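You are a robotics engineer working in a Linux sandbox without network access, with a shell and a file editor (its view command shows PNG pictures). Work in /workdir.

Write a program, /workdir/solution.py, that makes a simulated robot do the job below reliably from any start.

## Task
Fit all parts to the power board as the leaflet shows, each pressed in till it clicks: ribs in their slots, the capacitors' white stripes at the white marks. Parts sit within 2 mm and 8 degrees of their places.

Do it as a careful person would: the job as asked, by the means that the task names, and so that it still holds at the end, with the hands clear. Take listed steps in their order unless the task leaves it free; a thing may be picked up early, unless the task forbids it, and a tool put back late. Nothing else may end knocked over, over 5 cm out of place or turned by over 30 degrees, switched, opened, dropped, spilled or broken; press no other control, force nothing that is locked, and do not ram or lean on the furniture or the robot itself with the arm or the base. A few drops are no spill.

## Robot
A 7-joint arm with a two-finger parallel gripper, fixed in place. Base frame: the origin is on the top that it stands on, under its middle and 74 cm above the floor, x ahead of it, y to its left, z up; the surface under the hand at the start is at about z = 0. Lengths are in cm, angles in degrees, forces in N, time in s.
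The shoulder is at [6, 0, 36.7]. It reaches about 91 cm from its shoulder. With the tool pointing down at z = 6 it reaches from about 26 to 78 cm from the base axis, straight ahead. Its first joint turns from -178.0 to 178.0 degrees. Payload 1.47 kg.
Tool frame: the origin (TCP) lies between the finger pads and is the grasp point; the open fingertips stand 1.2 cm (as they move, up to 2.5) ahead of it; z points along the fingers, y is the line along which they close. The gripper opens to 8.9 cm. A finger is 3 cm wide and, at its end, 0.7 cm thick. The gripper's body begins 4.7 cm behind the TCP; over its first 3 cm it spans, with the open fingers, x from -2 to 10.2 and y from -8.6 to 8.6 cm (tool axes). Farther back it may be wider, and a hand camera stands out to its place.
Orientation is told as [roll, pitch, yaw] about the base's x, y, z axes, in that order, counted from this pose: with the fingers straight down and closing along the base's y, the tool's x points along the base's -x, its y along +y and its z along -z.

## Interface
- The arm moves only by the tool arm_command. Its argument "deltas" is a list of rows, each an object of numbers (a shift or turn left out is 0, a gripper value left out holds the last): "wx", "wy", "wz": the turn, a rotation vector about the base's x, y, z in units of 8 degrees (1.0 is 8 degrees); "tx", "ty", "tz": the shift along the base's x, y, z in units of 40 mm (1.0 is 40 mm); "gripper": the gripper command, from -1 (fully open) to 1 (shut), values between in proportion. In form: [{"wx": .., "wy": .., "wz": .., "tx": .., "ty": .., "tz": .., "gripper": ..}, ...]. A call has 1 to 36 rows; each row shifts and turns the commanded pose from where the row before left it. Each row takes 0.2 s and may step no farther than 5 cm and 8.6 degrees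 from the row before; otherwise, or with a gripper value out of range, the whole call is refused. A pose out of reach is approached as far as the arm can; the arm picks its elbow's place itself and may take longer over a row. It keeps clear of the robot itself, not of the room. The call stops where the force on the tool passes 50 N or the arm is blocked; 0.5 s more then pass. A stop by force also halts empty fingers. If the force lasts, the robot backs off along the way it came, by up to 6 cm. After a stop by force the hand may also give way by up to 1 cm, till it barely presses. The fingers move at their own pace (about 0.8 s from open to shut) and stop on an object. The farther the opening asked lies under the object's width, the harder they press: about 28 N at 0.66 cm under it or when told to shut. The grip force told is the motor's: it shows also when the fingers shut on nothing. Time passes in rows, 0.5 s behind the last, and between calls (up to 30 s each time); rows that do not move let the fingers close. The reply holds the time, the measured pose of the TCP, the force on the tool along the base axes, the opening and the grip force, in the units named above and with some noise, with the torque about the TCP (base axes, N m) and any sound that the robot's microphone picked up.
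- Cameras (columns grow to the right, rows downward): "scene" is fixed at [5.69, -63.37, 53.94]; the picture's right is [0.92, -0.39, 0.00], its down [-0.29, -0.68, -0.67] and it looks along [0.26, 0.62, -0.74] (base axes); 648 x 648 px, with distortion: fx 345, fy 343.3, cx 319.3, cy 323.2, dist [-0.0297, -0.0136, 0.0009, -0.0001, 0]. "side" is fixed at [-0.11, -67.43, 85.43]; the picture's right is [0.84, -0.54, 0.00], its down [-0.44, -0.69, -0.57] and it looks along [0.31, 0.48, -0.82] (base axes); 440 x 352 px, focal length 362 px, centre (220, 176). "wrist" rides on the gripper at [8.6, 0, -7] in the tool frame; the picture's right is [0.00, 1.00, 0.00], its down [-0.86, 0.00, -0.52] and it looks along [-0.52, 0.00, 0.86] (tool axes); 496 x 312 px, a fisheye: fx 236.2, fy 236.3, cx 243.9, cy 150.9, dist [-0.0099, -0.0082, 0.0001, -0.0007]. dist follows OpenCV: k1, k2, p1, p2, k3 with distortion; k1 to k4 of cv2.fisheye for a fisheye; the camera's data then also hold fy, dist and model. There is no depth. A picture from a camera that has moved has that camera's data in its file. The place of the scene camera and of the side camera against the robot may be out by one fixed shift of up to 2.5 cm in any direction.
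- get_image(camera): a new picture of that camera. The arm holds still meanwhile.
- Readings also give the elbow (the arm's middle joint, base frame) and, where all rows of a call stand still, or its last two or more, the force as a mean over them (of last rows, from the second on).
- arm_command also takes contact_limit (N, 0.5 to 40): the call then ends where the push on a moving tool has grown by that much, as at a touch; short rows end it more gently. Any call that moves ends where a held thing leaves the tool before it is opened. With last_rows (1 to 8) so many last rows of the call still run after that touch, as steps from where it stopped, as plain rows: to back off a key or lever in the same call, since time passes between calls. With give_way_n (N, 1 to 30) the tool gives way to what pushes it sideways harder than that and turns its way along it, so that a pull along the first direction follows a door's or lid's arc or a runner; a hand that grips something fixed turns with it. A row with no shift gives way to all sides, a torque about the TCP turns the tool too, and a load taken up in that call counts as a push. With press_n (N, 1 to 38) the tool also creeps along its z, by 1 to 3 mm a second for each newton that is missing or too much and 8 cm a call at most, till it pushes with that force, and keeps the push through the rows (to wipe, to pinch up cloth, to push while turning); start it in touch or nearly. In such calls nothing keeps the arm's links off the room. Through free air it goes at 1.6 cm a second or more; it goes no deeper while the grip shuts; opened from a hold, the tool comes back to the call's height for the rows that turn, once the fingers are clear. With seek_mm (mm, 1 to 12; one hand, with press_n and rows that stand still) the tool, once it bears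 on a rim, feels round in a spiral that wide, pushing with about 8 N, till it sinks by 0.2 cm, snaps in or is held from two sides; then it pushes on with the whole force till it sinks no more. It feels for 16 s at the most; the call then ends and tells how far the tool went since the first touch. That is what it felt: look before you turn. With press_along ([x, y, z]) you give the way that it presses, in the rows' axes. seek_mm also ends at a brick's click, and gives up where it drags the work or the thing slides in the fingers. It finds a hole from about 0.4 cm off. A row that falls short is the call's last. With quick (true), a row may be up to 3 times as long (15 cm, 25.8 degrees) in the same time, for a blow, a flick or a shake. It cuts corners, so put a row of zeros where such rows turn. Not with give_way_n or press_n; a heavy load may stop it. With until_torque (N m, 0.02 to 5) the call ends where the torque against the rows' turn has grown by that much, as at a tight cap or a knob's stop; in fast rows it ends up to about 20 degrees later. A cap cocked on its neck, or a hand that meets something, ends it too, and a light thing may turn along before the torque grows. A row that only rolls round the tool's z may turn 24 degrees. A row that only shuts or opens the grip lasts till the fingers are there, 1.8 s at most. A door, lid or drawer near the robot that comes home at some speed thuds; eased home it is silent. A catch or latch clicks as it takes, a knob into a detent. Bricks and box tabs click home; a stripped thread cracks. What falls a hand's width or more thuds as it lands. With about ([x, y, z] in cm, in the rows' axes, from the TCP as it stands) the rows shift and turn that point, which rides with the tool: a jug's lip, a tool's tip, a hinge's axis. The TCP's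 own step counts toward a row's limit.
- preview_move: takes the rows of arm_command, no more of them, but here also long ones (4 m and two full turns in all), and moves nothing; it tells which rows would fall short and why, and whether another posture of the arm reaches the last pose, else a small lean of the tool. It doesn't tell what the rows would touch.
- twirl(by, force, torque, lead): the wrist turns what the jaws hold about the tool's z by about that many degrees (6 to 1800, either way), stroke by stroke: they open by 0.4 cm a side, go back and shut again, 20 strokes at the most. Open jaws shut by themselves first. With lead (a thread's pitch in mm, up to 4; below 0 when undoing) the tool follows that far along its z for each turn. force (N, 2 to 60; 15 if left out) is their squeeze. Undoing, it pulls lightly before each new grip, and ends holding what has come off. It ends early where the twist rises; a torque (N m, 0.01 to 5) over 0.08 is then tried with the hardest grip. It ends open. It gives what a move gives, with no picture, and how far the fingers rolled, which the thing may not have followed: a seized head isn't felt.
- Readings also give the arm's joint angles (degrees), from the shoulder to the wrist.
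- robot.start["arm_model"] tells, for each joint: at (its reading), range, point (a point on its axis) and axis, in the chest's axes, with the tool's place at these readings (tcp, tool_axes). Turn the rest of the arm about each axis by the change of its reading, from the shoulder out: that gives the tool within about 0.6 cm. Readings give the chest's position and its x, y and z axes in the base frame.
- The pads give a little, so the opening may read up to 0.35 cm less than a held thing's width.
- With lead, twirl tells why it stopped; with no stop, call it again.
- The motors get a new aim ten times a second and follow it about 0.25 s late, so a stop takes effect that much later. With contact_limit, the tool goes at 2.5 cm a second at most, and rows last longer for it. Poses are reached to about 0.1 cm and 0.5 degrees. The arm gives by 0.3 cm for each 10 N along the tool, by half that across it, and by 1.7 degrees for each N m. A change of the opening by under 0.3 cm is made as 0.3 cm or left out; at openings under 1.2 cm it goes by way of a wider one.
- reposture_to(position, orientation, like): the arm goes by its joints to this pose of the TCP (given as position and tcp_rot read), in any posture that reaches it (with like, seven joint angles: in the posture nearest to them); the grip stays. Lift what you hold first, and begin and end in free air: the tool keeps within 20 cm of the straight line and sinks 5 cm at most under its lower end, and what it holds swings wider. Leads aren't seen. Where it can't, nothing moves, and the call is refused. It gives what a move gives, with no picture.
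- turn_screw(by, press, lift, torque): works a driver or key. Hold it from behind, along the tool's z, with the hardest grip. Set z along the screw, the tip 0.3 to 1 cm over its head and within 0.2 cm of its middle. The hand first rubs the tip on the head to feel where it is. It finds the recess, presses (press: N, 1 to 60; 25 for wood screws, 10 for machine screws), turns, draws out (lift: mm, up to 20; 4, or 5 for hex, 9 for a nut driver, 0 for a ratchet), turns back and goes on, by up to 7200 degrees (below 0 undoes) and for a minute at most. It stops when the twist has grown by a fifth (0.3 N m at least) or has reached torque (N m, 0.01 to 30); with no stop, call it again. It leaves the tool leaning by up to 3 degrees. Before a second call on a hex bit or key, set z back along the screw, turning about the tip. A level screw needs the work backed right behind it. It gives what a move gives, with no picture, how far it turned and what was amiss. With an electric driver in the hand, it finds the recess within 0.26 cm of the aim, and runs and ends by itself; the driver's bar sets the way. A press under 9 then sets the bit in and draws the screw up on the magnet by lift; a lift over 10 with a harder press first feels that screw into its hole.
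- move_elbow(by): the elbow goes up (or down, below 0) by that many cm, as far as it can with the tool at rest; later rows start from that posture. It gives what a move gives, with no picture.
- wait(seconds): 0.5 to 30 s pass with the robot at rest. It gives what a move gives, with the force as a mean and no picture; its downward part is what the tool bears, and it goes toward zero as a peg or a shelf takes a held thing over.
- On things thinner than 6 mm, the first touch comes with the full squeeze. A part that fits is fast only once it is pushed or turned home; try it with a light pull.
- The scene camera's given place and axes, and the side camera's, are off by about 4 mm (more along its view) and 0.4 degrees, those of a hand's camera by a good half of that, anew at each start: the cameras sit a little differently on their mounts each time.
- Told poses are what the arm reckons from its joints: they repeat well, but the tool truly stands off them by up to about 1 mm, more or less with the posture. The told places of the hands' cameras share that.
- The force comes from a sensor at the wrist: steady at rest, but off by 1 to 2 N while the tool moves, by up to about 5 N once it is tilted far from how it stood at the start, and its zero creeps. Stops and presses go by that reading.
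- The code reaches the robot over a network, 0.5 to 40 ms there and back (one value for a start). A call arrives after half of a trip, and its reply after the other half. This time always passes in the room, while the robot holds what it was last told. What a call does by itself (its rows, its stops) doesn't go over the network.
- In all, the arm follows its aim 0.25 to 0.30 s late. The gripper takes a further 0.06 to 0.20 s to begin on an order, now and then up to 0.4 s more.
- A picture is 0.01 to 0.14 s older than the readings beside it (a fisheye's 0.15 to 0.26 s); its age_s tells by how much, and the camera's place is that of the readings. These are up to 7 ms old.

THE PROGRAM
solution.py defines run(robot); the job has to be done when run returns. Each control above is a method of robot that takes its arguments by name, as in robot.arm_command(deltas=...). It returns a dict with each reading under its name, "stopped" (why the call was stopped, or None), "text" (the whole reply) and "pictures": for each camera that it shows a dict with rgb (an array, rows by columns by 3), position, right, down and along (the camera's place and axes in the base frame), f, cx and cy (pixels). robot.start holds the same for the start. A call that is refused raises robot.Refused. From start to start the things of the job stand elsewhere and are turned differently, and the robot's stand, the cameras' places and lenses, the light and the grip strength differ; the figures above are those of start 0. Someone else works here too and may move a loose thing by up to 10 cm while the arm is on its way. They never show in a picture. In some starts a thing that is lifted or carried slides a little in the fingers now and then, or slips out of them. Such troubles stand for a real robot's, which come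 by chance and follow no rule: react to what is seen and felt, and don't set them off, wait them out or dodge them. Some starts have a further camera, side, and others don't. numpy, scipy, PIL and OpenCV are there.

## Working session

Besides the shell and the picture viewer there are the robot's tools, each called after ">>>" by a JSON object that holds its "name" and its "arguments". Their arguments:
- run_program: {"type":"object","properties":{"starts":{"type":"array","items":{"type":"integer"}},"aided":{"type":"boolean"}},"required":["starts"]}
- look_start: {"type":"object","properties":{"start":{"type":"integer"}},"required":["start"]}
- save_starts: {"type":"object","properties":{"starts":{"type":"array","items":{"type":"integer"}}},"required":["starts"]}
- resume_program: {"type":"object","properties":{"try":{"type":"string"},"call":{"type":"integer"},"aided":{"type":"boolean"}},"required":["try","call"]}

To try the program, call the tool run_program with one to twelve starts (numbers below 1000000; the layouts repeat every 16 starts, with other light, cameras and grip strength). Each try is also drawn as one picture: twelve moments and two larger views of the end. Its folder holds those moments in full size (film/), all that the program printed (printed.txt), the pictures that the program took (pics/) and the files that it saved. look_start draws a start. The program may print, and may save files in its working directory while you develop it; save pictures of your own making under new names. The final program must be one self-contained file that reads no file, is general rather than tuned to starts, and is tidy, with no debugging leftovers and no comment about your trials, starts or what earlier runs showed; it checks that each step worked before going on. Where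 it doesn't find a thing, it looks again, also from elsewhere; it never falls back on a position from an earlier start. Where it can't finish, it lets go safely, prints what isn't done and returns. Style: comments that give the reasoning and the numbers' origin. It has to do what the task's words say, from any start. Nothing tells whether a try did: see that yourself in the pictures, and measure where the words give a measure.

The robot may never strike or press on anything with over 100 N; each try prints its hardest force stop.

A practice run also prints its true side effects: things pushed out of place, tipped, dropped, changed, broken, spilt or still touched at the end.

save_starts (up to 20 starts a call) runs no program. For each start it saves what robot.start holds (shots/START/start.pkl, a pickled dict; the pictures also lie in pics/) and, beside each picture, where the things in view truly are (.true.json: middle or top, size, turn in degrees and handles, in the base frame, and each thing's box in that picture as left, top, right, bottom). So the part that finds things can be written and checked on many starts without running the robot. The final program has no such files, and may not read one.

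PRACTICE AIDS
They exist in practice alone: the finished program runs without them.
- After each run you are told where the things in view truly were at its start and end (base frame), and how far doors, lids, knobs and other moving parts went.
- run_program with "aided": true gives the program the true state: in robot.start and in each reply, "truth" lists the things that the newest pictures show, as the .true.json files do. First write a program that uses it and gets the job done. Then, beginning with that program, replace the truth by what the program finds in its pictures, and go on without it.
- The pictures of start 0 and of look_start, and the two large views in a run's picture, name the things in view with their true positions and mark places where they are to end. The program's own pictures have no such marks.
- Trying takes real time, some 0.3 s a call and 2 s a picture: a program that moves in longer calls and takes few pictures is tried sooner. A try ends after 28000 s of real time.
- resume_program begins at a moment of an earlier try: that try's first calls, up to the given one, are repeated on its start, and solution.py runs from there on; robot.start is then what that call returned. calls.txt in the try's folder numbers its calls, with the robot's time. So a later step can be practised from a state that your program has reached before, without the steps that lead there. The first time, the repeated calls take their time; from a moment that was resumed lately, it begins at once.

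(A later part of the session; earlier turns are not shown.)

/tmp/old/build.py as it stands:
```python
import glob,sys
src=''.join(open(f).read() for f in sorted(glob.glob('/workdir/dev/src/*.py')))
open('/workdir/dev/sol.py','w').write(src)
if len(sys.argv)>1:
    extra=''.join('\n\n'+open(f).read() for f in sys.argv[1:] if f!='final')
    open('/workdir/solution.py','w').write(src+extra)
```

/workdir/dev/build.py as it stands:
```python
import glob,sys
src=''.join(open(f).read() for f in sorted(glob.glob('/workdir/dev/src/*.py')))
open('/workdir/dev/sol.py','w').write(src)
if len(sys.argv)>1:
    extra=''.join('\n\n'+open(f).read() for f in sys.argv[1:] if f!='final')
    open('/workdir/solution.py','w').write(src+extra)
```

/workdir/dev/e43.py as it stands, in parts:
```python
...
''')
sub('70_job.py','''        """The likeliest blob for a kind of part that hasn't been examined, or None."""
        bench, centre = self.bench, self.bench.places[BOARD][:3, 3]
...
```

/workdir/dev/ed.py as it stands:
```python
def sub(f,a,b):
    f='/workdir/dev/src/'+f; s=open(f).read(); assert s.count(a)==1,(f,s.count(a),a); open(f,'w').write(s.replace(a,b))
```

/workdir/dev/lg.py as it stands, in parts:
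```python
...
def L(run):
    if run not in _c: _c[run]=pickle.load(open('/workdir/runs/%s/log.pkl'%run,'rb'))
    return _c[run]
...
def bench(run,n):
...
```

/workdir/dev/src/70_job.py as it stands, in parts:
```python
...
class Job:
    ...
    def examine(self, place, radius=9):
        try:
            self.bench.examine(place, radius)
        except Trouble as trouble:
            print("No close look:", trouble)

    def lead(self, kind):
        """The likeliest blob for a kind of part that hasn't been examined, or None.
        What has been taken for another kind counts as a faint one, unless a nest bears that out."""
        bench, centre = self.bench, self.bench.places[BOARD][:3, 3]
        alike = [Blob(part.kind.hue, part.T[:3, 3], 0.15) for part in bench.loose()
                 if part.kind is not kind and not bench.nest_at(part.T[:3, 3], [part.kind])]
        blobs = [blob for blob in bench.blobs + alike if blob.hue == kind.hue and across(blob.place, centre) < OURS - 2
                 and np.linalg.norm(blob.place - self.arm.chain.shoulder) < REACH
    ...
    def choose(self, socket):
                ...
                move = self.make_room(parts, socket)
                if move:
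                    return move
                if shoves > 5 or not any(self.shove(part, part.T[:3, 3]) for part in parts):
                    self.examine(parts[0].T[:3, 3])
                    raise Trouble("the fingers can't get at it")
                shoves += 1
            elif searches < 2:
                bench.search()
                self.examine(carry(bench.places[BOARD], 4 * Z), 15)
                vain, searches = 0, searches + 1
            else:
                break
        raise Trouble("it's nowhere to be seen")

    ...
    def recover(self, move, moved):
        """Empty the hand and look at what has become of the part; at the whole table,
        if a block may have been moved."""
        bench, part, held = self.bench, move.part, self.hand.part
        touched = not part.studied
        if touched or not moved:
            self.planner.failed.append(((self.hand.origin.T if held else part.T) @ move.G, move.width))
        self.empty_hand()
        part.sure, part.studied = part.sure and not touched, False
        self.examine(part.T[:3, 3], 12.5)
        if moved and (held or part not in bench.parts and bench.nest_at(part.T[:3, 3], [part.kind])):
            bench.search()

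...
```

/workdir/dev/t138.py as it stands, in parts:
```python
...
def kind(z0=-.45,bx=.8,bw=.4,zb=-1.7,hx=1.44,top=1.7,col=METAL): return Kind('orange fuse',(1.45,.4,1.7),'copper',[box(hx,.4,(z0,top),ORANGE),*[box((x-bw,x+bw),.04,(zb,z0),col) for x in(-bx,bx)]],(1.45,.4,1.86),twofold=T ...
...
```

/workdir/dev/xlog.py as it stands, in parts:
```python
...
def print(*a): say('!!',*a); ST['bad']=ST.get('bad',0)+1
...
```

```bash
cd /workdir/dev; cat src/55_plan.py
```

```text
# ------------------------------------------------------------------------- planning

@functools.lru_cache(maxsize=None)
def grasps_of(kind):
    """The ways to hold a kind of part: the tool's poses in its frame, the widths, and costs.

    Both pads must bear, well inside their edges, on the widest thing between them. A wide
    patch near the part's middle holds best; pins and blades are a last resort, and so is a
    shallow bite, from which the fingers may spring off.
    """
    points, found = skin(kind.solids, 0.2), []
    inset = 0.03 if kind in CARDS + FUSES else 0.15         # lying flat, these have no more to offer
    sides = np.linspace(-1.2, 1.2, 13 if kind in FUSES else 5)
    # A capacitor is the same all round, and a fuse flips over if it's squeezed by its blades' tips.
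    closings = [(X, Z, 0)] + [(Z, X, 1.5)] * (kind not in FUSES) + [(Y, Z, 0)] * (kind is not CAPACITOR)
    for closing, first, extra in closings:
        for angle in range(0, 360, 15):
            ahead = turn(closing, angle) @ first
            R = np.array([np.cross(closing, ahead), closing, ahead]).T
            x, y, z = (points @ R).T
            for side, deep in itertools.product(sides, np.arange(-1.5, 2.2, 0.2)):
                within = np.minimum(np.minimum(1.5 - np.abs(x - side), deep - z), z - deep + 3.8)
                if within.max() < 0.2:
                    continue
                faces = y[within > -0.12].min(), y[within > -0.12].max()
                borne = [(within > inset) & (np.abs(y - face) < 0.04) for face in faces]
                patches = [np.c_[x, z][on] for on in borne]
                if min(map(len, patches)) < 4:
                    continue
                hold, middles = min(np.sqrt(p.var(0).sum()) for p in patches), [p.mean(0) for p in patches]
                width, middle = faces[1] - faces[0], np.mean(middles, 0)
                by_ledge = closing is Z and width < kind.half[2]        # a card's plug stands out by only 0.25
                if hold > 0.22 and across(*middles) < 0.6 and not by_ledge:
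                    G = pose(R @ (side, np.mean(faces), deep - tip_reach(width)), R)
                    cost = extra + 0.6 / hold + 0.2 * np.linalg.norm(middle) + 0.4 * abs(side - middle[0])
                    cost += 10 * max(min(0.6, kind.half[1]) - min(within[on].max() for on in borne), 0)
                    found += [(G @ pose(yaw=flip), round(width, 1), cost) for flip in (0, 180)]
    return tuple(np.array(column) for column in zip(*found))


def roll_of(part):
    """The turn about its axis that brings a lying capacitor's y up."""
    return pose(yaw=heading(part.T[2, :2]) - 90 if part.kind is CAPACITOR else 0)


def grasps_on(part):
    """A capacitor is round: lying, it's held about level; on end, from any side."""
    G, widths, costs = grasps_of(part.kind)
    if part.kind is not CAPACITOR:
        return G, widths, costs
    if abs(part.T[2, 2]) < 0.9:
        spins = [(roll_of(part) @ pose(yaw=yaw), abs(yaw) / 20) for yaw in (0, -20, 20)]
    else:
        steep = G[:, 2, 2] * np.sign(part.T[2, 2]) < (-0.8 if part.T[2, 2] > 0 else -0.4)
        G, widths, costs = G[steep], widths[steep], costs[steep]
        spins = [(pose(yaw=yaw), 0) for yaw in range(0, 180, 15)]
    return (np.vstack([spin @ G for spin, _ in spins]), np.tile(widths, len(spins)),
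            np.hstack([costs + extra for _, extra in spins]))


MARGINS = (0, 0.1, 0.25, 0.4, 0.6)      # the arm and a fit are each good to about 0.1


def tightness(margins):
    """What it costs to work with so little room."""
    return np.interp(margins, MARGINS, (1e3, 2.5, 0.9, 0.3, 0))


def opening_for(width, margin):
    return width + 2 * margin + 0.3


def margins_at(room, tools, widths):
    """The widest margin that the hand keeps at each pose, opened by as much; 0 for none."""
    kept = np.zeros(len(tools))
    for width in np.unique(widths):
        left = np.flatnonzero(widths == width)
        for margin in MARGINS[1:]:
            left = left[room.takes_hand(tools[left], width, opening_for(width, margin), margin)]
            kept[left] = margin
    return kept


def way_out(tool):
    """The steepest way up along which the pads keep their distance from a part's sides."""
    return unit(Z - tool[2, 1] * tool[:3, 1])


def rise_from(part, tool):
    """The shift that takes the fingertips from a grasp to 1.2 cm over the part."""
    tips = carry(tool, hand_points(2.0, 2.0)[0])[:, 2].min()
    return max(3, carry(part.T, part.kind.points)[:, 2].max() + 1.2 - tips) * way_out(tool)


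class Move:
    """A grasp G (the tool in the part's frame) with its margin, and the goal that it serves."""

    def __init__(self, cost, part, G, width, margin, goal):
        self.cost, self.part, self.G, self.width, self.margin, self.goal = cost, part, G, width, margin, goal


class Slide:
    """The shut fingers go from one pose to another, having come down opened so far; the thing ends over foot."""

    def __init__(self, first, last, opening, foot):
        self.first, self.last, self.opening, self.end = first, last, opening, foot + 1.5 * Z


class Planner:
    """Chooses grasps and goals. failed: the tool poses and widths of grasps that have gone wrong."""

    def __init__(self, bench):
        self.bench, self.chain, self.failed = bench, bench.arm.chain, []

    def effort(self, tool, room):
        posture, cost = self.chain.best(tool, room, step=8.0)
        if posture is not None and not 45 < posture[3] < 130:   # stretched or folded, it must still be able to rise
            cost = max(cost, self.chain.best(shifted(tool, 5 * way_out(tool)), room, step=8.0)[1])
        return cost / 2

    def next_move(self, part, socket, without=()):
        """Into the socket if it stands upright; else stand it up; else lay it where that can be done."""
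        room = self.bench.room(without=(part, *without))
        move = self.seat(part, socket, room) if lean(part.T[:3, 2]) < 20 else None
        move = move or self.stand_up(part, room)
        aside = self.lay_aside(part, room) if move is None or move.cost > 13 else None
        # If it already lies as it would be laid, nothing is gained by that.
        if aside and across(aside.goal.T[:3, 3], part.T[:3, 3]) < 5 and aside.goal.T[:3, 2] @ part.T[:3, 2] > 0.95:
            return move
        return aside or move

    def seat(self, part, socket, room):
        seat = self.bench.places[BOARD] @ socket.seat
        seats = [Goal(seat @ pose(yaw=yaw), 0, BOARD, socket, True) for yaw in (0, 180)[:1 + part.kind.twofold]]
        return self.choose(part, seats, room, steepest=31)

    def parkings(self, part, hold, origin):
        """Goals at which a part that is in the hand can be got rid of, its old place first."""
        room, grasp = self.bench.room(), (inverse(hold)[None], np.round([self.bench.arm.width], 1), np.zeros(1))
        part.T = self.bench.arm.tool @ hold
        for goals in itertools.chain([[origin], self.stands(part, room)], self.beds(part, room)):
            move = self.choose(part, goals, room, grasps=grasp)
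            if move:
                yield move.goal

    def stand_up(self, part, room):
        return self.choose(part, self.stands(part, room), room, base=4)

    def lay_aside(self, part, room):
        """The cheapest move to a bed; of the first few, one from which the part can then be stood up."""
        beds, tried = list(self.beds(part, room)), []
        for _ in range(6):
            moves = (self.choose(part, goals, room, base=8) for goals in beds)
            move = min(filter(None, moves), key=lambda move: move.cost, default=None)
            if move is None:
                break
            if self.stand_up(Part(part.kind, move.goal.T, True), room):
                return move
            tried.append(move)
            beds = [[goal for goal in goals if goal is not move.goal] for goals in beds]
        return tried[0] if tried else None

    def stands(self, part, room):
        """Places to stand a part up. Capacitors and fuses are too unsteady without a nest round them.
        A fuse goes in with its blades only, which leaves more of it to the leaning fingers."""
        kind, goals = part.kind, []
        if kind not in (CAPACITOR, *FUSES):
            return [Goal(pose(spot + kind.half[2] * Z, yaw=yaw), cost / 2)
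                    for spot, cost in self.bench.spots(room, part.T[:3, 3]) for yaw in range(0, 360, 30)]
        for fixture, place in self.bench.places.items():
            for socket in fixture.sockets:
                seat, rim = place @ socket.seat, socket.floor[2, 3] + kind.depth
                empty = room.height(seat[:3, 3], 1.0) < rim + 0.15 and across(seat[:3, 3], part.T[:3, 3]) > 1
                if socket.kind is kind and empty:
                    above = [pose(seat[:3, 3] + 3 * Z, turn(Z, yaw) @ DOWN) for yaw in (0, 120, 240)]
                    cost = min(5, *(self.effort(tool, room) for tool in above)) + 4 * (fixture is BOARD)
                    goals += [Goal(seat @ pose(0.4 * (kind in FUSES) * Z, yaw=yaw), cost, fixture, socket)
                              for yaw in range(0, 360, 24 if kind is CAPACITOR else 180)]
        return goals

    def beds(self, part, room):
        """For each side that a part can lie on, places where a leaning hand can take it up.
        On the table a card is too thin for that, so it's laid on top of a ring nest."""
        spots = self.bench.spots(room, part.T[:3, 3])
        if part.kind in CARDS and RING_BLOCK in self.bench.places:
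            spots = [(carry(self.bench.places[RING_BLOCK] @ ring.floor, CAPACITOR.depth * Z), 0)
                     for ring in RING_BLOCK.sockets if ring.kind is CAPACITOR]
        on_rib = 1.5 * (part.kind.rib is not None)
        sides = [(turn(X, 90), 0), (turn(X, -90), on_rib), (turn(Y, 90), 1.5), (turn(Y, -90), 1.5)]
        for R, extra in sides[:2] if part.kind in (CHOKE, *CARDS) else sides:
            goals, height = [], -(part.kind.points @ R[2]).min()
            for (spot, cost), yaw in itertools.product(spots, range(0, 360, 15 if part.kind in CARDS else 45)):
                T = pose(spot + height * Z, turn(Z, yaw) @ R)
                leaning = pose(T[:3, 3] + 1.7 * Z, turn(Z, heading(T[:3, 2])) @ turn(Y, 58) @ DOWN)
                if not spot[2] or room.takes_hand(leaning[None], 5.1, 6, 0.25)[0]:
                    goals.append(Goal(T @ inverse(roll_of(part)), extra + cost / 2 + self.effort(leaning, room)))
            yield goals

    def push(self, place, room, top=3.0):
        """The easiest push that brings a wedged thing, so high, into the open, or None. A place above the
        table is the middle of a thing on the board or a block, which can pass over all that is lower."""
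        bench, out = self.bench, unit((place - self.chain.shoulder) * [1, 1, 0])
        # The fingers' height over the place, their turn against the way, and how far behind and aside they start.
        heights = [height for height in (0.8, 1.3, 1.8) if height < top - 0.35] or [0.3, 0.55]
        stances = list(itertools.product(heights, (90, 270, 0, 180), [4.4], (0, -0.6, 0.6)))
        lengths, leeway, beside_it = (5, 7.5, 10, 13), 0.9, room
        if place[2]:        # between sockets there is less choice, and their walls guide it
            stances = list(itertools.product((-0.6, -0.18, 0.1), (90, 270, 0, 180), (2.8, 3.6, 4.4),
                                             (0, -0.6, 0.6, -1.1, 1.1)))
            lengths, leeway, beside_it = (3, *lengths), 0.5, bench.room()
        cheapest, push = 14, None
        for far, yaw in itertools.product(lengths, range(0, 360, 10)):
            way = turn(Z, yaw) @ X
            track = place + np.outer(np.linspace(1.5, far, 12), way)
            if room.height(track, leeway).max() > place[2] or not bench.table[plan_cell(track[-1] + 5 * way)]:
                continue
            cramped = 2 * sum(room.height(track[-1], within) > 0 for within in (2, 3, 4))
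            for (height, spin, behind, aside), slant in itertools.product(stances, (0, -20, 20, -40, 40)):
                narrow = spin % 180 == 0        # edge first, the fingers are 1.4 wide instead of 3
                cost = cramped + far / 5 + height + abs(slant) / 40 + narrow + abs(aside)
                if cost >= cheapest:
                    continue
                R = turn(np.cross(Z, out), slant) @ turn(Z, yaw + spin) @ DOWN
                tool = pose(place + height * Z + aside * np.cross(Z, way) - tip_reach(0) * R[:, 2], R)
                first, last = shifted(tool, -behind * way), shifted(tool, (far - 2.2 - 0.8 * narrow) * way)
                if (beside_it.takes_hand(first[None], 0, 0, 0.25)[0]
                        and room.takes_hand(line(first, last, 0.6), 0, 0, 0.25).all()):
                    cost += max(self.effort(first, room), self.effort(last, room))
                    if cost < cheapest:
                        cheapest, push = cost, Slide(first, last, 0, track[-1] * [1, 1, 0])
        return push

    def drag(self, foot, room):
        """For a thing too far off, too near or too hemmed in for a proper grasp: a pinch with the very
        fingertips, as deep as they reach and however askew, that drags it to an easier place. Or None."""
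        easier = heading(self.chain.shoulder - foot) + 180 * (across(self.chain.shoulder, foot) < 30)
        ways = [far * turn(Z, easier + yaw) @ X for far in (12, 8, 5) for yaw in (0, -25, 25, -50, 50)]
        ways = [way for way in ways if not room.height(np.linspace(foot + way / 3, foot + way, 9), 3).any()]
        yaws = sorted(range(-75, 76, 15), key=abs)
        for deep, opening, yaw, slant in itertools.product((1.2, 0.6, 0, -0.6, -1.2, -1.8), (WIDEST, 6.5), yaws,
                                                           (45, 52, 58, 64)):
            R = turn(Z, easier + yaw) @ turn(Y, slant) @ DOWN
            tips = foot + deep * unit(R[:, 2] * [1, 1, 0]) + (1.5 * R[2, 0] + 0.4) * Z      # a finger is 3 wide
            first = pose(tips - tip_reach(0) * R[:, 2], R)
            for way in ways if self.effort(first, room) < 5 else ():
                last = shifted(first, way + 0.2 * Z)
                tools = np.array([first, *line(first, last, 1.0)])
                if room.takes_hand(tools, 0, opening, 0.25).all() and self.effort(last, room) < 5:
                    return Slide(first, last, opening, foot + way)
        return None

    def choose(self, part, goals, room, steepest=70, base=0, grasps=None):
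        """The cheapest move to one of the goals (which all lean alike), or None."""
        if not goals:
            return None
        G, widths, costs = grasps or grasps_on(part)
        leans = [lean(-(T @ G)[:, :3, 2]) for T in (part.T, goals[0].T)]
        able = (leans[0] < 70) & (leans[1] < steepest) & (np.abs((part.T @ G)[:, 2, 1]) < 0.65)
        costs = base + costs + (leans[0] / 60) ** 2 + (leans[1] / 10 if steepest < 45 else (leans[1] / 45) ** 2)
        G, widths, costs = G[able], widths[able], costs[able]
        tools = part.T @ G
        margins = margins_at(room, tools, widths)
        for n in np.flatnonzero((margins > 0) & (np.abs(tools[:, 2, 1]) > 0.1)):
            path = line(tools[n], shifted(tools[n], 3 * way_out(tools[n])), 1.0)
            margins[n] = min(margins[n], margins_at(room, path, np.full(len(path), widths[n])).min())
        costs += tightness(margins)
        for tool, width in self.failed:
            near = (np.linalg.norm(tools[:, :3, 3] - tool[:3, 3], axis=1) < 2.5) & (np.abs(widths - width) < 0.35)
            costs += 2 * (near & (np.einsum("nij,ij->n", tools[:, :3, :3], tool[:3, :3]) > 2.88))
        # Grasps that point the same way cost the arm about the same.
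        ways = np.unique(np.round(G[:, :3, :3], 2).reshape(-1, 9) + 0.0, axis=0, return_inverse=True)[1].ravel()
        for way in np.unique(ways[margins > 0]):
            same = np.flatnonzero(ways == way)
            costs[same] += self.effort(tools[same[costs[same].argmin()]], room)
        best = Move(100, *[None] * 5)
        for goal in sorted(goals, key=lambda goal: goal.cost):
            left, tried = np.flatnonzero(costs + goal.cost < best.cost), set()
            totals = costs[left] + goal.cost + tightness(margins_at(room, goal.T @ G[left], widths[left]))
            for total, n in sorted(zip(totals, left)):
                if total < best.cost and ways[n] not in tried:
                    tried.add(ways[n])
                    total += self.effort(goal.T @ G[n], room)
                    if total < best.cost:
                        best = Move(total, part, G[n], widths[n], margins[n], goal)
        return best if best.part else None
```

```bash
cd /workdir/dev; echo == 131; awk '$1>=520 && $1<=700' ../runs/037_start131/log.txt | grep -v "hover\|socket #\|hold #\|touch\|press\|took" | cut -c1-170 | head -30; awk '$1>=1090 && $1<=1160' ../runs/037_start131/log.txt | cut -c1-170 | head -30; echo == 133;  awk '$1>=1950 && $1<=2030' ../runs/037_start133/log.txt | cut -c1-170 | head -30; echo == 129;  awk '$1>=840 && $1<=900' ../runs/037_start129/log.txt | cut -c1-170 | head -30; sed -n 1,60p lg.py
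```

```text
== 131
 531   socket d [ 0.01 -0.08] e 0.63
 545     heard: snap
 546   bear  9@0.72 16@0.68 20@0.64 26@0.56 22@0.12 2@0.12 side N 4 drift 0.06 rot 0.7
 546   let go at [38.84 37.47  4.88] f [1. 3. 2.]
 555   stripe #63 turned 1.2 
 555 SOCKET 4 ring choke real 692
 567 EXAMINE [45. 51.  2.] #64-66 ring   []
 589 EXAMINE [45. 51.  1.] #67-69 ring   []
 589 !! ring choke: the fingers can't get at it
 589 SLIDE [45.63 47.2   3.23][ 180.    0. -170.] [43.95 56.75  3.23] 0
 610   slid to [44.14 55.79  9.22]
 621 EXAMINE [44. 59.  2.] #70-72 ring   []
 621 TAKE ring choke at [44. 60.  1.] cost 11.8 w 3.8 mg 0.40 lean 6->0 table[13. 45.] lying
 649   let go at [12.98 44.99  1.07] f [-0.  0.  1.]
 661 EXAMINE [13. 45.  1.] #75-77 ring   []
 661 TAKE ring choke at [13. 45.  1.] cost 10.2 w 3.4 mg 0.25 lean 50->45 table[12. 46.] up
 699   let go at [12.   45.52  2.44] f [-2.  1.  0.]
1096   hold #106 sh 0.19 e 0.86 tip 0 gain 1.01 d [ 0.06  0.05 -0.  ]  
1096   socket d [-0.04 -0.  ] e 0.62
1102   touch f [-0.  0.  0.] off [-0.01  0.03  0.61] 
1103   press f [-2. -3. 10.] off [0.   0.02 0.35] 
1109     heard: snap
1110   bear  9@0.50 11@0.24 12@0.09 2@0.09 side N 4 drift 0.06 rot 0.9
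1110   let go at [30.91 50.18  4.02] f [2. 4. 3.]
1112 SOCKET 11 orange fuse real 1241
1121 !! No view from there: no free way
1121 !! No view from there: no free way
1121 !! No view from there: no free way
1121 !! No view from there: no free way
1144 EXAMINE [23. 20.  3.] #107-109 orang  []
1144 TAKE orange fuse at [24. 20.  3.] cost 2.9 w 0.8 mg 0.60 lean 6->0 board FINAL
1152   hover #110 moved [ 0.02  0.07 -0.  ] 
1156   took w 0.80 grip 28
== 133
1961 EXAMINE [27.  1.  1.] #194-196 long   []
1961 TAKE long terminal block at [27.  1.  1.] cost 11.7 w 3.2 mg 0.25 lean 45->45 table[42. 26.] up
1971   hover #197 moved [-0.02 -0.04  0.  ] 
1976   took w 3.26 grip 28
1985 !! long terminal block: it found no way there; nothing moved
1993   hold #198 sh 0.18 e 0.81 tip 0 gain 1.02 d [ 0.02  0.02 -0.  ]  
1996   touch f [ 1. -0.  1.] off [0.01 0.01 0.01] 
1996   let go at [26.59  1.05  0.66] f [ 0. -0.  0.]
2021 EXAMINE [27.  1.  1.] #199-201 long   [('bla', 0.4)]
2021 TAKE long terminal block at [27.  1.  1.] cost 13.8 w 3.2 mg 0.25 lean 15->15 table[42. 26.] lying
== 129
 843     heard: snap
 844   bear  11@0.27 19@0.27 27@0.15 2@0.15 side N 2 drift 0.04 rot 0.7
 844   let go at [ 22.14 -32.87   4.85] f [-0. -2.  2.]
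 848 SOCKET 5 relay real 1109
 864 EXAMINE [57. -6.  1.] #80-82 relay  []
 864 TAKE relay at [57. -6.  1.] cost 9.6 w 2.8 mg 0.60 lean 45->45 table[ 51. -10.] up
 864 !! relay: out of reach
 882 EXAMINE [57. -6.  1.] #83-85 relay  []
 882 TAKE relay at [57. -6.  1.] cost 10.3 w 2.8 mg 0.40 lean 30->60 table[ 51. -10.] up
 891   hover #86 moved [-0.01  0.01 -0.  ] 
 896   took w 2.80 grip 27
from t_util import *
from fake import Fake
KN={k.name:k for k in KINDS}
_c={}
def L(run):
    if run not in _c: _c[run]=pickle.load(open('/workdir/runs/%s/log.pkl'%run,'rb'))
    return _c[run]
def view(run,n,mount=None):
    tag,p,reply,truth,st=L(run)[n]; p=dict(p); p['rgb']=cv2.imdecode(p['rgb'],1)
    v=View(p,st['mount'] if mount is None else mount,st['gain']); w=reply['gripper_width']
    v.hand=moved(finger_solids(w,w)+bulk_solids(w)[:5],st['tool']); v.tag,v.truth,v.st,v.reply,v.n=tag,truth,st,reply,n
    return v
_r=None
def bench(run,n):
    st=L(run)[n][4]; r=Fake(0,st['joints']); a=Arm(r); e=Eye(a); b=Bench(a,e); e.gain,e.mount=st['gain'],st['mount']
    a.tool=a.aim=st['tool']; a.width=L(run)[n][2]['gripper_width']
    b.places={f:st['places'][f.name] for f in(BOARD,RING_BLOCK,CARD_BLOCK) if f.name in st['places']}
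    b.leaflets=[Solid(T,s.half,s.colour) for T,s in zip(st['leaflets'],LEAFLET*2)]; b.wall=[Solid(st['wall'],(110,4,45),WHITE)] if len(st['wall']) else []
    for name,T,sure,so in st['parts']:
        p=Part(KN[name],T,sure); p.socket=None if so is None else BOARD.sockets[so]; b.parts.append(p)
    for h,pl,s,real in st['blobs']:
        x=Blob(h,pl,s); x.real=real; b.blobs.append(x)
    t=[np.pad(x,(len(PLAN)-len(x))//2) for x in pickle.load(open('/workdir/runs/%s/table.pkl'%run,'rb'))]
    b.bare,b.table=t[:2]; b.clutter=t[2] if len(t)>2 else np.zeros(PLAN.shape[:2])
    return b
def near(v,kind,T):
    c=[t for t in v.truth if t['name']==kind.name]
    return min(c,key=lambda t:np.linalg.norm(T[:3,3]-t['centre'])) if c else None
def mid(kind,T): return carry(T,(0,.1*(kind.rib is not None),0))
def trueT(v,kind,T):
    "T with the true centre (and true yaw if upright)"
    t=near(v,kind,T); R=T[:3,:3]
    if t['tilt']<=1:
        y=t['yaw']
        if kind.twofold and abs((heading(T[:3,0])-y+180)%360-180)>90: y+=180
        R=turn(Z,y)
    return pose(np.array(t['centre'])-R@(0,.1*(kind.rib is not None),0),R)
def crop(v,c,r=60,sc=3):
    u,w=v.project(c).astype(int); im=cv2.copyMakeBorder(v.image.clip(0,255).astype(np.uint8),r,r,r,r,0)[max(w,0):max(w,0)+2*r,max(u,0):max(u,0)+2*r,::-1]
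    return cv2.resize(im,None,fx=sc,fy=sc,interpolation=cv2.INTER_CUBIC)
def M(ims,cols=2,sc=1): mont(ims,'/workdir/v/m.png',cols,sc)
```

```bash
cd /workdir/runs; grep -l "can't get a view" 0{25,26,27,28,30,32,33,34,37}_*/log.txt 029*/printed.txt 2>/dev/null; grep -h "can't get a view" 0{25,26,27,28,30,32,33,34,37}_*/log.txt 029*/printed.txt | sed 's/^ *[0-9]* //' | sort | uniq -c; grep -h "Stopped" 0{25,26,27,28,30,32,33,34,37}_*/log.txt 029*/printed.txt | head; echo; cat 0{27,28,34,37}_*/log.txt | grep '!!' | sed 's/^ *[0-9]* !! //; s/^[a-z ]*: //; s/[0-9.]\+/N/g' | cut -c1-70 | sort | uniq -c | sort -rn | head -40
```

```text
025_start53/log.txt
026_start71/log.txt
027_start87/log.txt
032_start100/log.txt
032_start108/log.txt
032_start114/log.txt
033_start19/log.txt
034_start115/log.txt
037_start138/log.txt
     41 !! No close look: can't get a view
      4 !! relay: can't get a view

     47 All parts are fittedN
     30 the held thing left the tool; the commanded pose is now the measured o
     22 it isn't where it was
     22 No view from there: no free way
     17 stopped in row N: the held thing left the tool; the commanded pose is 
     15 it's nowhere to be seen
     10 the grip is N wide, not N
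      6 it doesn't go home
      5 the fingers met something
      5 the fingers can't get at it
      4 out of reach
      4 it found no way there; nothing moved
      3 it doesn't go down there
      3 No close look: can't get a view
      2 the force on the tool passed its limit at N N (the readings are from a
      2 no free way
      2 No view from there: the arm falls short
      2 GIVEN UP the capacitor can't be fitted
      1 the block isn't where it was
      1 the arm falls short
      1 stopped in row N: the force on the tool passed its limit at N N (the r
      1 stopped in row N: the arm was blocked (hand on something outside); the
      1 No view from there: it found no way there; nothing moved
      1 GIVEN UP the ring choke can't be fitted
      1 GIVEN UP the relay can't be fitted
      1 GIVEN UP the orange fuse can't be fitted
      1 Can't put it there: the held thing left the tool; the commanded pose i
      1 Can't put it there: the block isn't where it was
```

```bash
cd /workdir/dev; python3 build.py >/dev/null; grep -n "EXAMINE" -B6 -A3 xlog.py | head -30; cat > t190.py <<'E'
from lg import *
run='037_start138'
for n in (121,122,123,124,125):
    print(n,L(run)[n][0],np.round(L(run)[n][4]['tool'][:3,3]))
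b=bench(run,124)
print([(x.hue,np.round(x.place),round(x.strength,2),x.real) for x in b.blobs])
print([(p.kind.name,np.round(p.T[:3,3]),bool(p.socket)) for p in b.parts])
E
python3 t190.py
```

```text
81-def _b1(s,r,b,force,low):
82-    tr,ST['bear']=ST['bear'],None
83-    say('  bear','' if ST['job'].hand.part else 'TIP',' '.join('%.0f@%.2f'%(f[2],T[2,3]-low) for f,T in tr),'side N %.0f drift %.2f rot %.1f'%(max(np.hypot(*f[:2]) for f,T in tr),max(across(T[:3,3],b[:3,3]) for f,T in tr),max(apart(T,b)[1] for f,T in tr)))
84-wrap(Arm,'bear_down',_b0,_b1)
85-wrap(Hand,'let_go',lambda s:s.part and say('  let go at',(s.arm.tool@s.hold)[:3,3],'f',s.arm.force.round(0)))
86-def _ex(s,r,b,place,rad):
87:    say('EXAMINE',np.round(place),'#%d-%d'%(b,len(LOG)-1),' | '.join('%s%s %s'%(p.kind.name[:5],'' if p.sure else '?',terr(p.kind,p.T)) for p in s.loose() if across(p.T[:3,3],place)<3),[(x.hue[:3],round(float(x.strength),2)) for x in s.blobs if x.real and across(x.place,place)<8])
88-wrap(Bench,'examine',lambda s,p,r:len(LOG),_ex)
89-wrap(Bench,'read_stripe',None,lambda s,r,b,p:say('  stripe #%d turned %.1f'%(len(LOG)-1,apart(r,p.T)[1]),terr(p.kind,r)))
90-def _sv(s,r,b): say('SURVEY #%d'%len(LOG),'mount',desc(s.eye.mount),[desc(T) for T in s.places.values()],'leaf',[desc(x.T) for x in s.leaflets[1::2]],[p.kind.name[:3]+'?'*(not p.sure) for p in s.loose()],'real %.0f'%(time.time()-ST['t0']))
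121 fill/choose/search/overlook/overlook/look_from [63. 17. 33.]
122 choose/examine/examine/look_at/look_from [50.  9. 13.]
123 choose/examine/examine/look_at/look_from [50.  8. 13.]
124 choose/examine/examine/look_at/look_from [49.  8. 13.]
125 choose/examine/examine/look_at/look_from [45. 32. 10.]
[('green', array([38., 19.,  2.]), np.float32(0.54), np.True_), ('black', array([  7., -18.,   2.]), np.float32(0.51), np.True_), ('black', array([ 52., -23.,   5.]), np.float32(0.48), np.True_), ('black', array([ 56., -20.,   3.]), np.float32(0.36), np.True_), ('copper', array([ 19., -20.,   2.]), np.float32(0.35), np.True_), ('black', array([45., 33.,  1.]), np.float32(0.34), np.True_), ('yellow', array([ 22., -27.,   1.]), np.float32(0.33), np.True_), ('copper', array([ 17., -20.,   2.]), np.float32(0.32), np.True_), ('black', array([ 11., -15.,   1.]), np.float32(0.31), np.True_), ('red', array([ 12., -26.,   2.]), np.float32(0.3), np.True_), ('red', array([ 14., -26.,   5.]), np.float32(0.29), np.True_), ('black', array([ 10., -22.,   6.]), np.float32(0.28), np.True_), ('black', array([ 17., -20.,   1.]), np.float32(0.25), np.True_), ('black', array([ 19., -21.,   5.]), np.float32(0.22), np.True_), ('black', array([ 60., -30.,   2.]), np.float32(0.17), np.False_), ('black', array([ 59., -31.,   5.]), np.float32(0.16), np.False_), ('black', array([23., -6.,  2.]), np.float32(0.12), np.False_), ('black', array([28., -1.,  2.]), np.float32(0.11), np.False_), ('black', array([ 16., -12.,   1.]), np.float32(0.1), np.False_), ('yellow', array([ 24., -29.,   6.]), np.float32(0.1), np.True_), ('black', array([ 17., -16.,   6.]), np.float32(0.09), np.False_), ('black', array([ 20., -27.,   1.]), np.float32(0.09), np.False_), ('black', array([28., -8.,  3.]), np.float32(0.08), np.False_),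 ('black', array([29., -3.,  6.]), np.float32(0.08), np.False_), ('black', array([ 12., -27.,   1.]), np.float32(0.07), np.False_), ('black', array([30., -5.,  3.]), np.float32(0.07), np.False_), ('black', array([26., -8.,  5.]), np.float32(0.06), np.False_), ('black', array([31., -3.,  3.]), np.float32(0.06), np.False_), ('black', array([ 16., -27.,   5.]), np.float32(0.06), np.False_), ('black', array([ 13., -28.,   5.]), np.float32(0.05), np.False_)]
[('long terminal block', array([33.,  6.,  1.]), False), ('orange fuse', array([23., -6.,  3.]), False), ('orange fuse', array([27., -1.,  3.]), False), ('orange fuse', array([30., -3.,  3.]), False), ('driver card', array([34., -6.,  3.]), False), ('control card', array([ 30., -11.,   3.]), False), ('yellow fuse', array([27., -8.,  3.]), False), ('capacitor', array([60., 11.,  5.]), True), ('capacitor', array([57.,  9.,  5.]), True), ('capacitor', array([54.,  6.,  5.]), True), ('capacitor', array([51.,  3.,  5.]), True), ('ring choke', array([47., -1.,  5.]), True), ('relay', array([56., 15.,  4.]), True)]
```

```bash
cd /workdir/dev; cat > e44.py <<'E'
from ed import sub
sub('70_job.py','''            print("No close look:", trouble)

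''','''            print("No close look:", trouble)

    def search(self):
        try:
            self.bench.search()
        except Trouble as trouble:
            print("No look round:", trouble)

''')
sub('70_job.py','''                bench.search()
                self.examine(carry''','''                self.search()
                self.examine(carry''')
sub('70_job.py','''[part.kind])):
            bench.search()''','''[part.kind])):
            self.search()''')
E
python3 e44.py; awk 'length>120' src/*.py; cat build.py; python3 build.py final; cp -r src src_bak22; cp ../solution.py ../final_038.py; cd ..; python3 -m pyflakes solution.py 2>&1 | head; python3 -c "
import importlib.util as u; s=u.spec_from_file_location('s','solution.py'); m=u.module_from_spec(s); s.loader.exec_module(m); print('ok', m.run)"; grep -n "open(\|pickle\|truth\|imwrite\|np.load\|TODO" solution.py; grep -n -i "#.*\(trial\|start [0-9]\|run [0-9]\|earlier run\|tried\)" solution.py; wc -l solution.py; rm -rf __pycache__
```

```text
import glob,sys
src=''.join(open(f).read() for f in sorted(glob.glob('/workdir/dev/src/*.py')))
open('/workdir/dev/sol.py','w').write(src)
if len(sys.argv)>1:
    extra=''.join('\n\n'+open(f).read() for f in sys.argv[1:] if f!='final')
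    open('/workdir/solution.py','w').write(src+extra)
python3.13: No module named pyflakes
ok <function run at 0x7f22da6ff380>
2556 solution.py
```

```bash
cd /workdir/dev; cat src/20_vision.py src/40_find.py src/45_parts.py | grep -n '#\|"""' | cut -c1-150
```

```text
3:# --------------------------------------------------------------------------- vision
19:    """The image carried on smoothly from its known pixels into the others."""
29:    """The pixels that show a part's colour. The limits lie midway between its ratios of red
30:    and blue to green and those of the table (0.9, 1.12)."""
37:    if hue == "pure green":     # midway between a terminal block's (0.6) and the bluer board's (0.75)
49:    """A picture with its camera. mount corrects the told place of the hand's camera."""
61:        self.hand = []      # the hand's solids, in the base frame
68:        """The lens's radial distortion (its tangential terms stay under half a pixel)."""
80:        """Unit rays through pixels, in the base frame."""
90:        """Whether pixels lie in the picture; the fisheye's goes black 1 radian off its axis."""
97:        """The pixels that show the room, well clear of the hand."""
102:        """An image's values where points appear in it."""
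109:    """A window of a view round some points, in cells of `step` pixels with `fine` rays a side."""
135:        """The depth of the model along each ray, and the number of the face met (-1: none)."""
141:        bulge = 1 + 0.1 * (high - low).max(1, keepdims=True)    # the lens bends long edges
159:        """The least depth in each cell."""
171:    """A patch made ready for laying a model over it near the pose T.
174:    """
178:        self.cell = step * self.range / view.focal[0]       # cm to a cell, at the thing
181:        hand = self.depth_of(view.hand)         # the fingers may also be behind what they hold
184:        # What lies behind the thing is guessed from round it, but never from its own colour.
190:        # How many cells a ray's turn moves its picture, to the right and downward.
197:        """The picture that the model would give, each face as bright as it is seen to be."""
207:        softness = 0.8 / self.step      # the lens's own blur is about 0.8 pixels
212:            # Shade and sheen change a face's brightness and pale it, but leave its hue.
219:        """Gauss-Newton terms (H, g) for nudging T, and the areas of misfit that Fit tells of."""
231:        own = self.visible & np.isfinite(depth)         # the model's cells and a rim round them
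245:        # Neighbouring cells err alike, so each counts as if its noise were 60 levels.
250:        """The fine detail of the model and of the picture, and the cells rim cm inside the model's outline."""
259:        """T shifted along the table, by up to so many cm, to where the details agree best.
260:        Rows of rims offer many false fits, which small steps never get out of."""
272:        """0 to 1 for each cell: half at an error of 30 levels."""
278:    """A match by the part's colour and by black alone. Shade and sheen can't mislead it,
279:    so it finds its way from further off."""
301:    """A pose with its information matrix. left: the area (square cm) that stays unexplained.
303:    edges: how well the model's edges and the picture's agree, as a correlation."""
312:    """The information matrix of standard errors (3 in cm, 3 in degrees) along given axes."""
318:    """Nudge T till the model lies over the pictures; prior is (pose, information).
322:    """
339:# ------------------------------------------------------------------ finding fixtures
350:    """The plane at a height as the views show it from above, and where any shows it."""
367:    """The factors that bring the table's colour, the commonest round the board, to TABLE."""
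374:        alike = (np.ptp(ratio, axis=1) < within) & (np.abs(ratio.mean(1)) < 0.4)     # in light or shade
380:    """Where the plan has the table's hue, in light or shade."""
387:    """A model's colours from above, on the table, and where it or a rim round it lies."""
398:    """The poses at which the model's top view is most like the plan view, with their likeness."""
403:    image = np.clip(image, pattern.min((0, 1)), pattern.max((0, 1)))    # or bright parts would rule
411:        # A faint likeness counts for less: the picture should vary about as much as the pattern.
423:    """Fine detail of brightness, and colour: what glare and shade change least."""
428:FLAT = belief([100, 100, 0.02, 0.05, 0.05, 1000])       # what stands on the table
432:    """Align a fixture; gives its fit and how well the details agree (a correlation)."""
441:    """Where the views show a fixture best: its pose, likeness and agreement."""
452:# A leaflet is an A3 card that leans back by 27 degrees on a fold. Its origin is the middle
453:# of its lower edge, with y to the back.
459:    """The leaflets behind the board: white margins, with the table before and beside them."""
483:    def refined(T):     # the lower margin fits as well when shifted along itself; only the sides tell
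498:# --------------------------------------------------------------------- finding parts
501:    """Something of a part's colour that hasn't been made out."""
506:        self.real = strength > (0.2 if hue == "black" else 0.08)        # shadows pass for a weak black
510:    """A part. sure: what it is and which way round are beyond doubt. studied: it's known well
512:    one that it has been pressed into."""
520:    """Blobs, strongest first: where the views agree on a colour that no known solid explains.
523:    """
539:            coloured = ~grow(~grow(coloured, 0.5 * per_cm), 0.5 * per_cm)       # over ribs, lids and sheen
553:    """Matches for the views that show the pose T, in cells of about that size (cm)."""
560:    """Whether two poses come to the same. A lying capacitor may roll as it likes. Which end
561:    of a terminal block or of a lying fuse is which is settled by its screws or blades."""
573:    """How much edge the views show where T has a fuse's blades. These may be as grey as
574:    the table, but their rims give 0.1 to 0.3 where the table gives 0.02."""
585:    """Above 0 where T has a terminal block's screws at the right end, below 0 if at the other.
588:    """
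605:TUMBLED = Rotation.random(150, random_state=0).as_matrix()      # on sockets and nests it may lie anyhow
608:FITS = 0.48     # a part in its true pose has a share of 0.1 to 0.45, in a false one mostly over 0.55
612:    """Align each guess (kind, pose); gives the distinct results as (kind, fit), best first."""
618:        fit.left += 4 * max(-0.3 - carry(fit.T, kind.points)[:, 2].min(), 0)     # nothing sinks into the table
631:    """The likeliest kinds and poses near a place, from these ways that they could rest."""
641:    """The first guess has the outline right, but the part may be any way round within it. dim: it's black
642:    on a dark ground. Gives the part that explains the views best and its share, or 1 if it can't be real."""
659:    # A deep shadow or another black thing can pass for a relay, but never fits as sharply.
666:    """The pose made exactly level, if it's within a fit's error of resting flat on the floor
667:    (a lying choke or card never does), else None."""
682:    """The shift from a believed place, whose covariance is spread, that one picture warrants;
684:    to nothing: a part that looks 3 % small seems 0.4 cm further off."""
```

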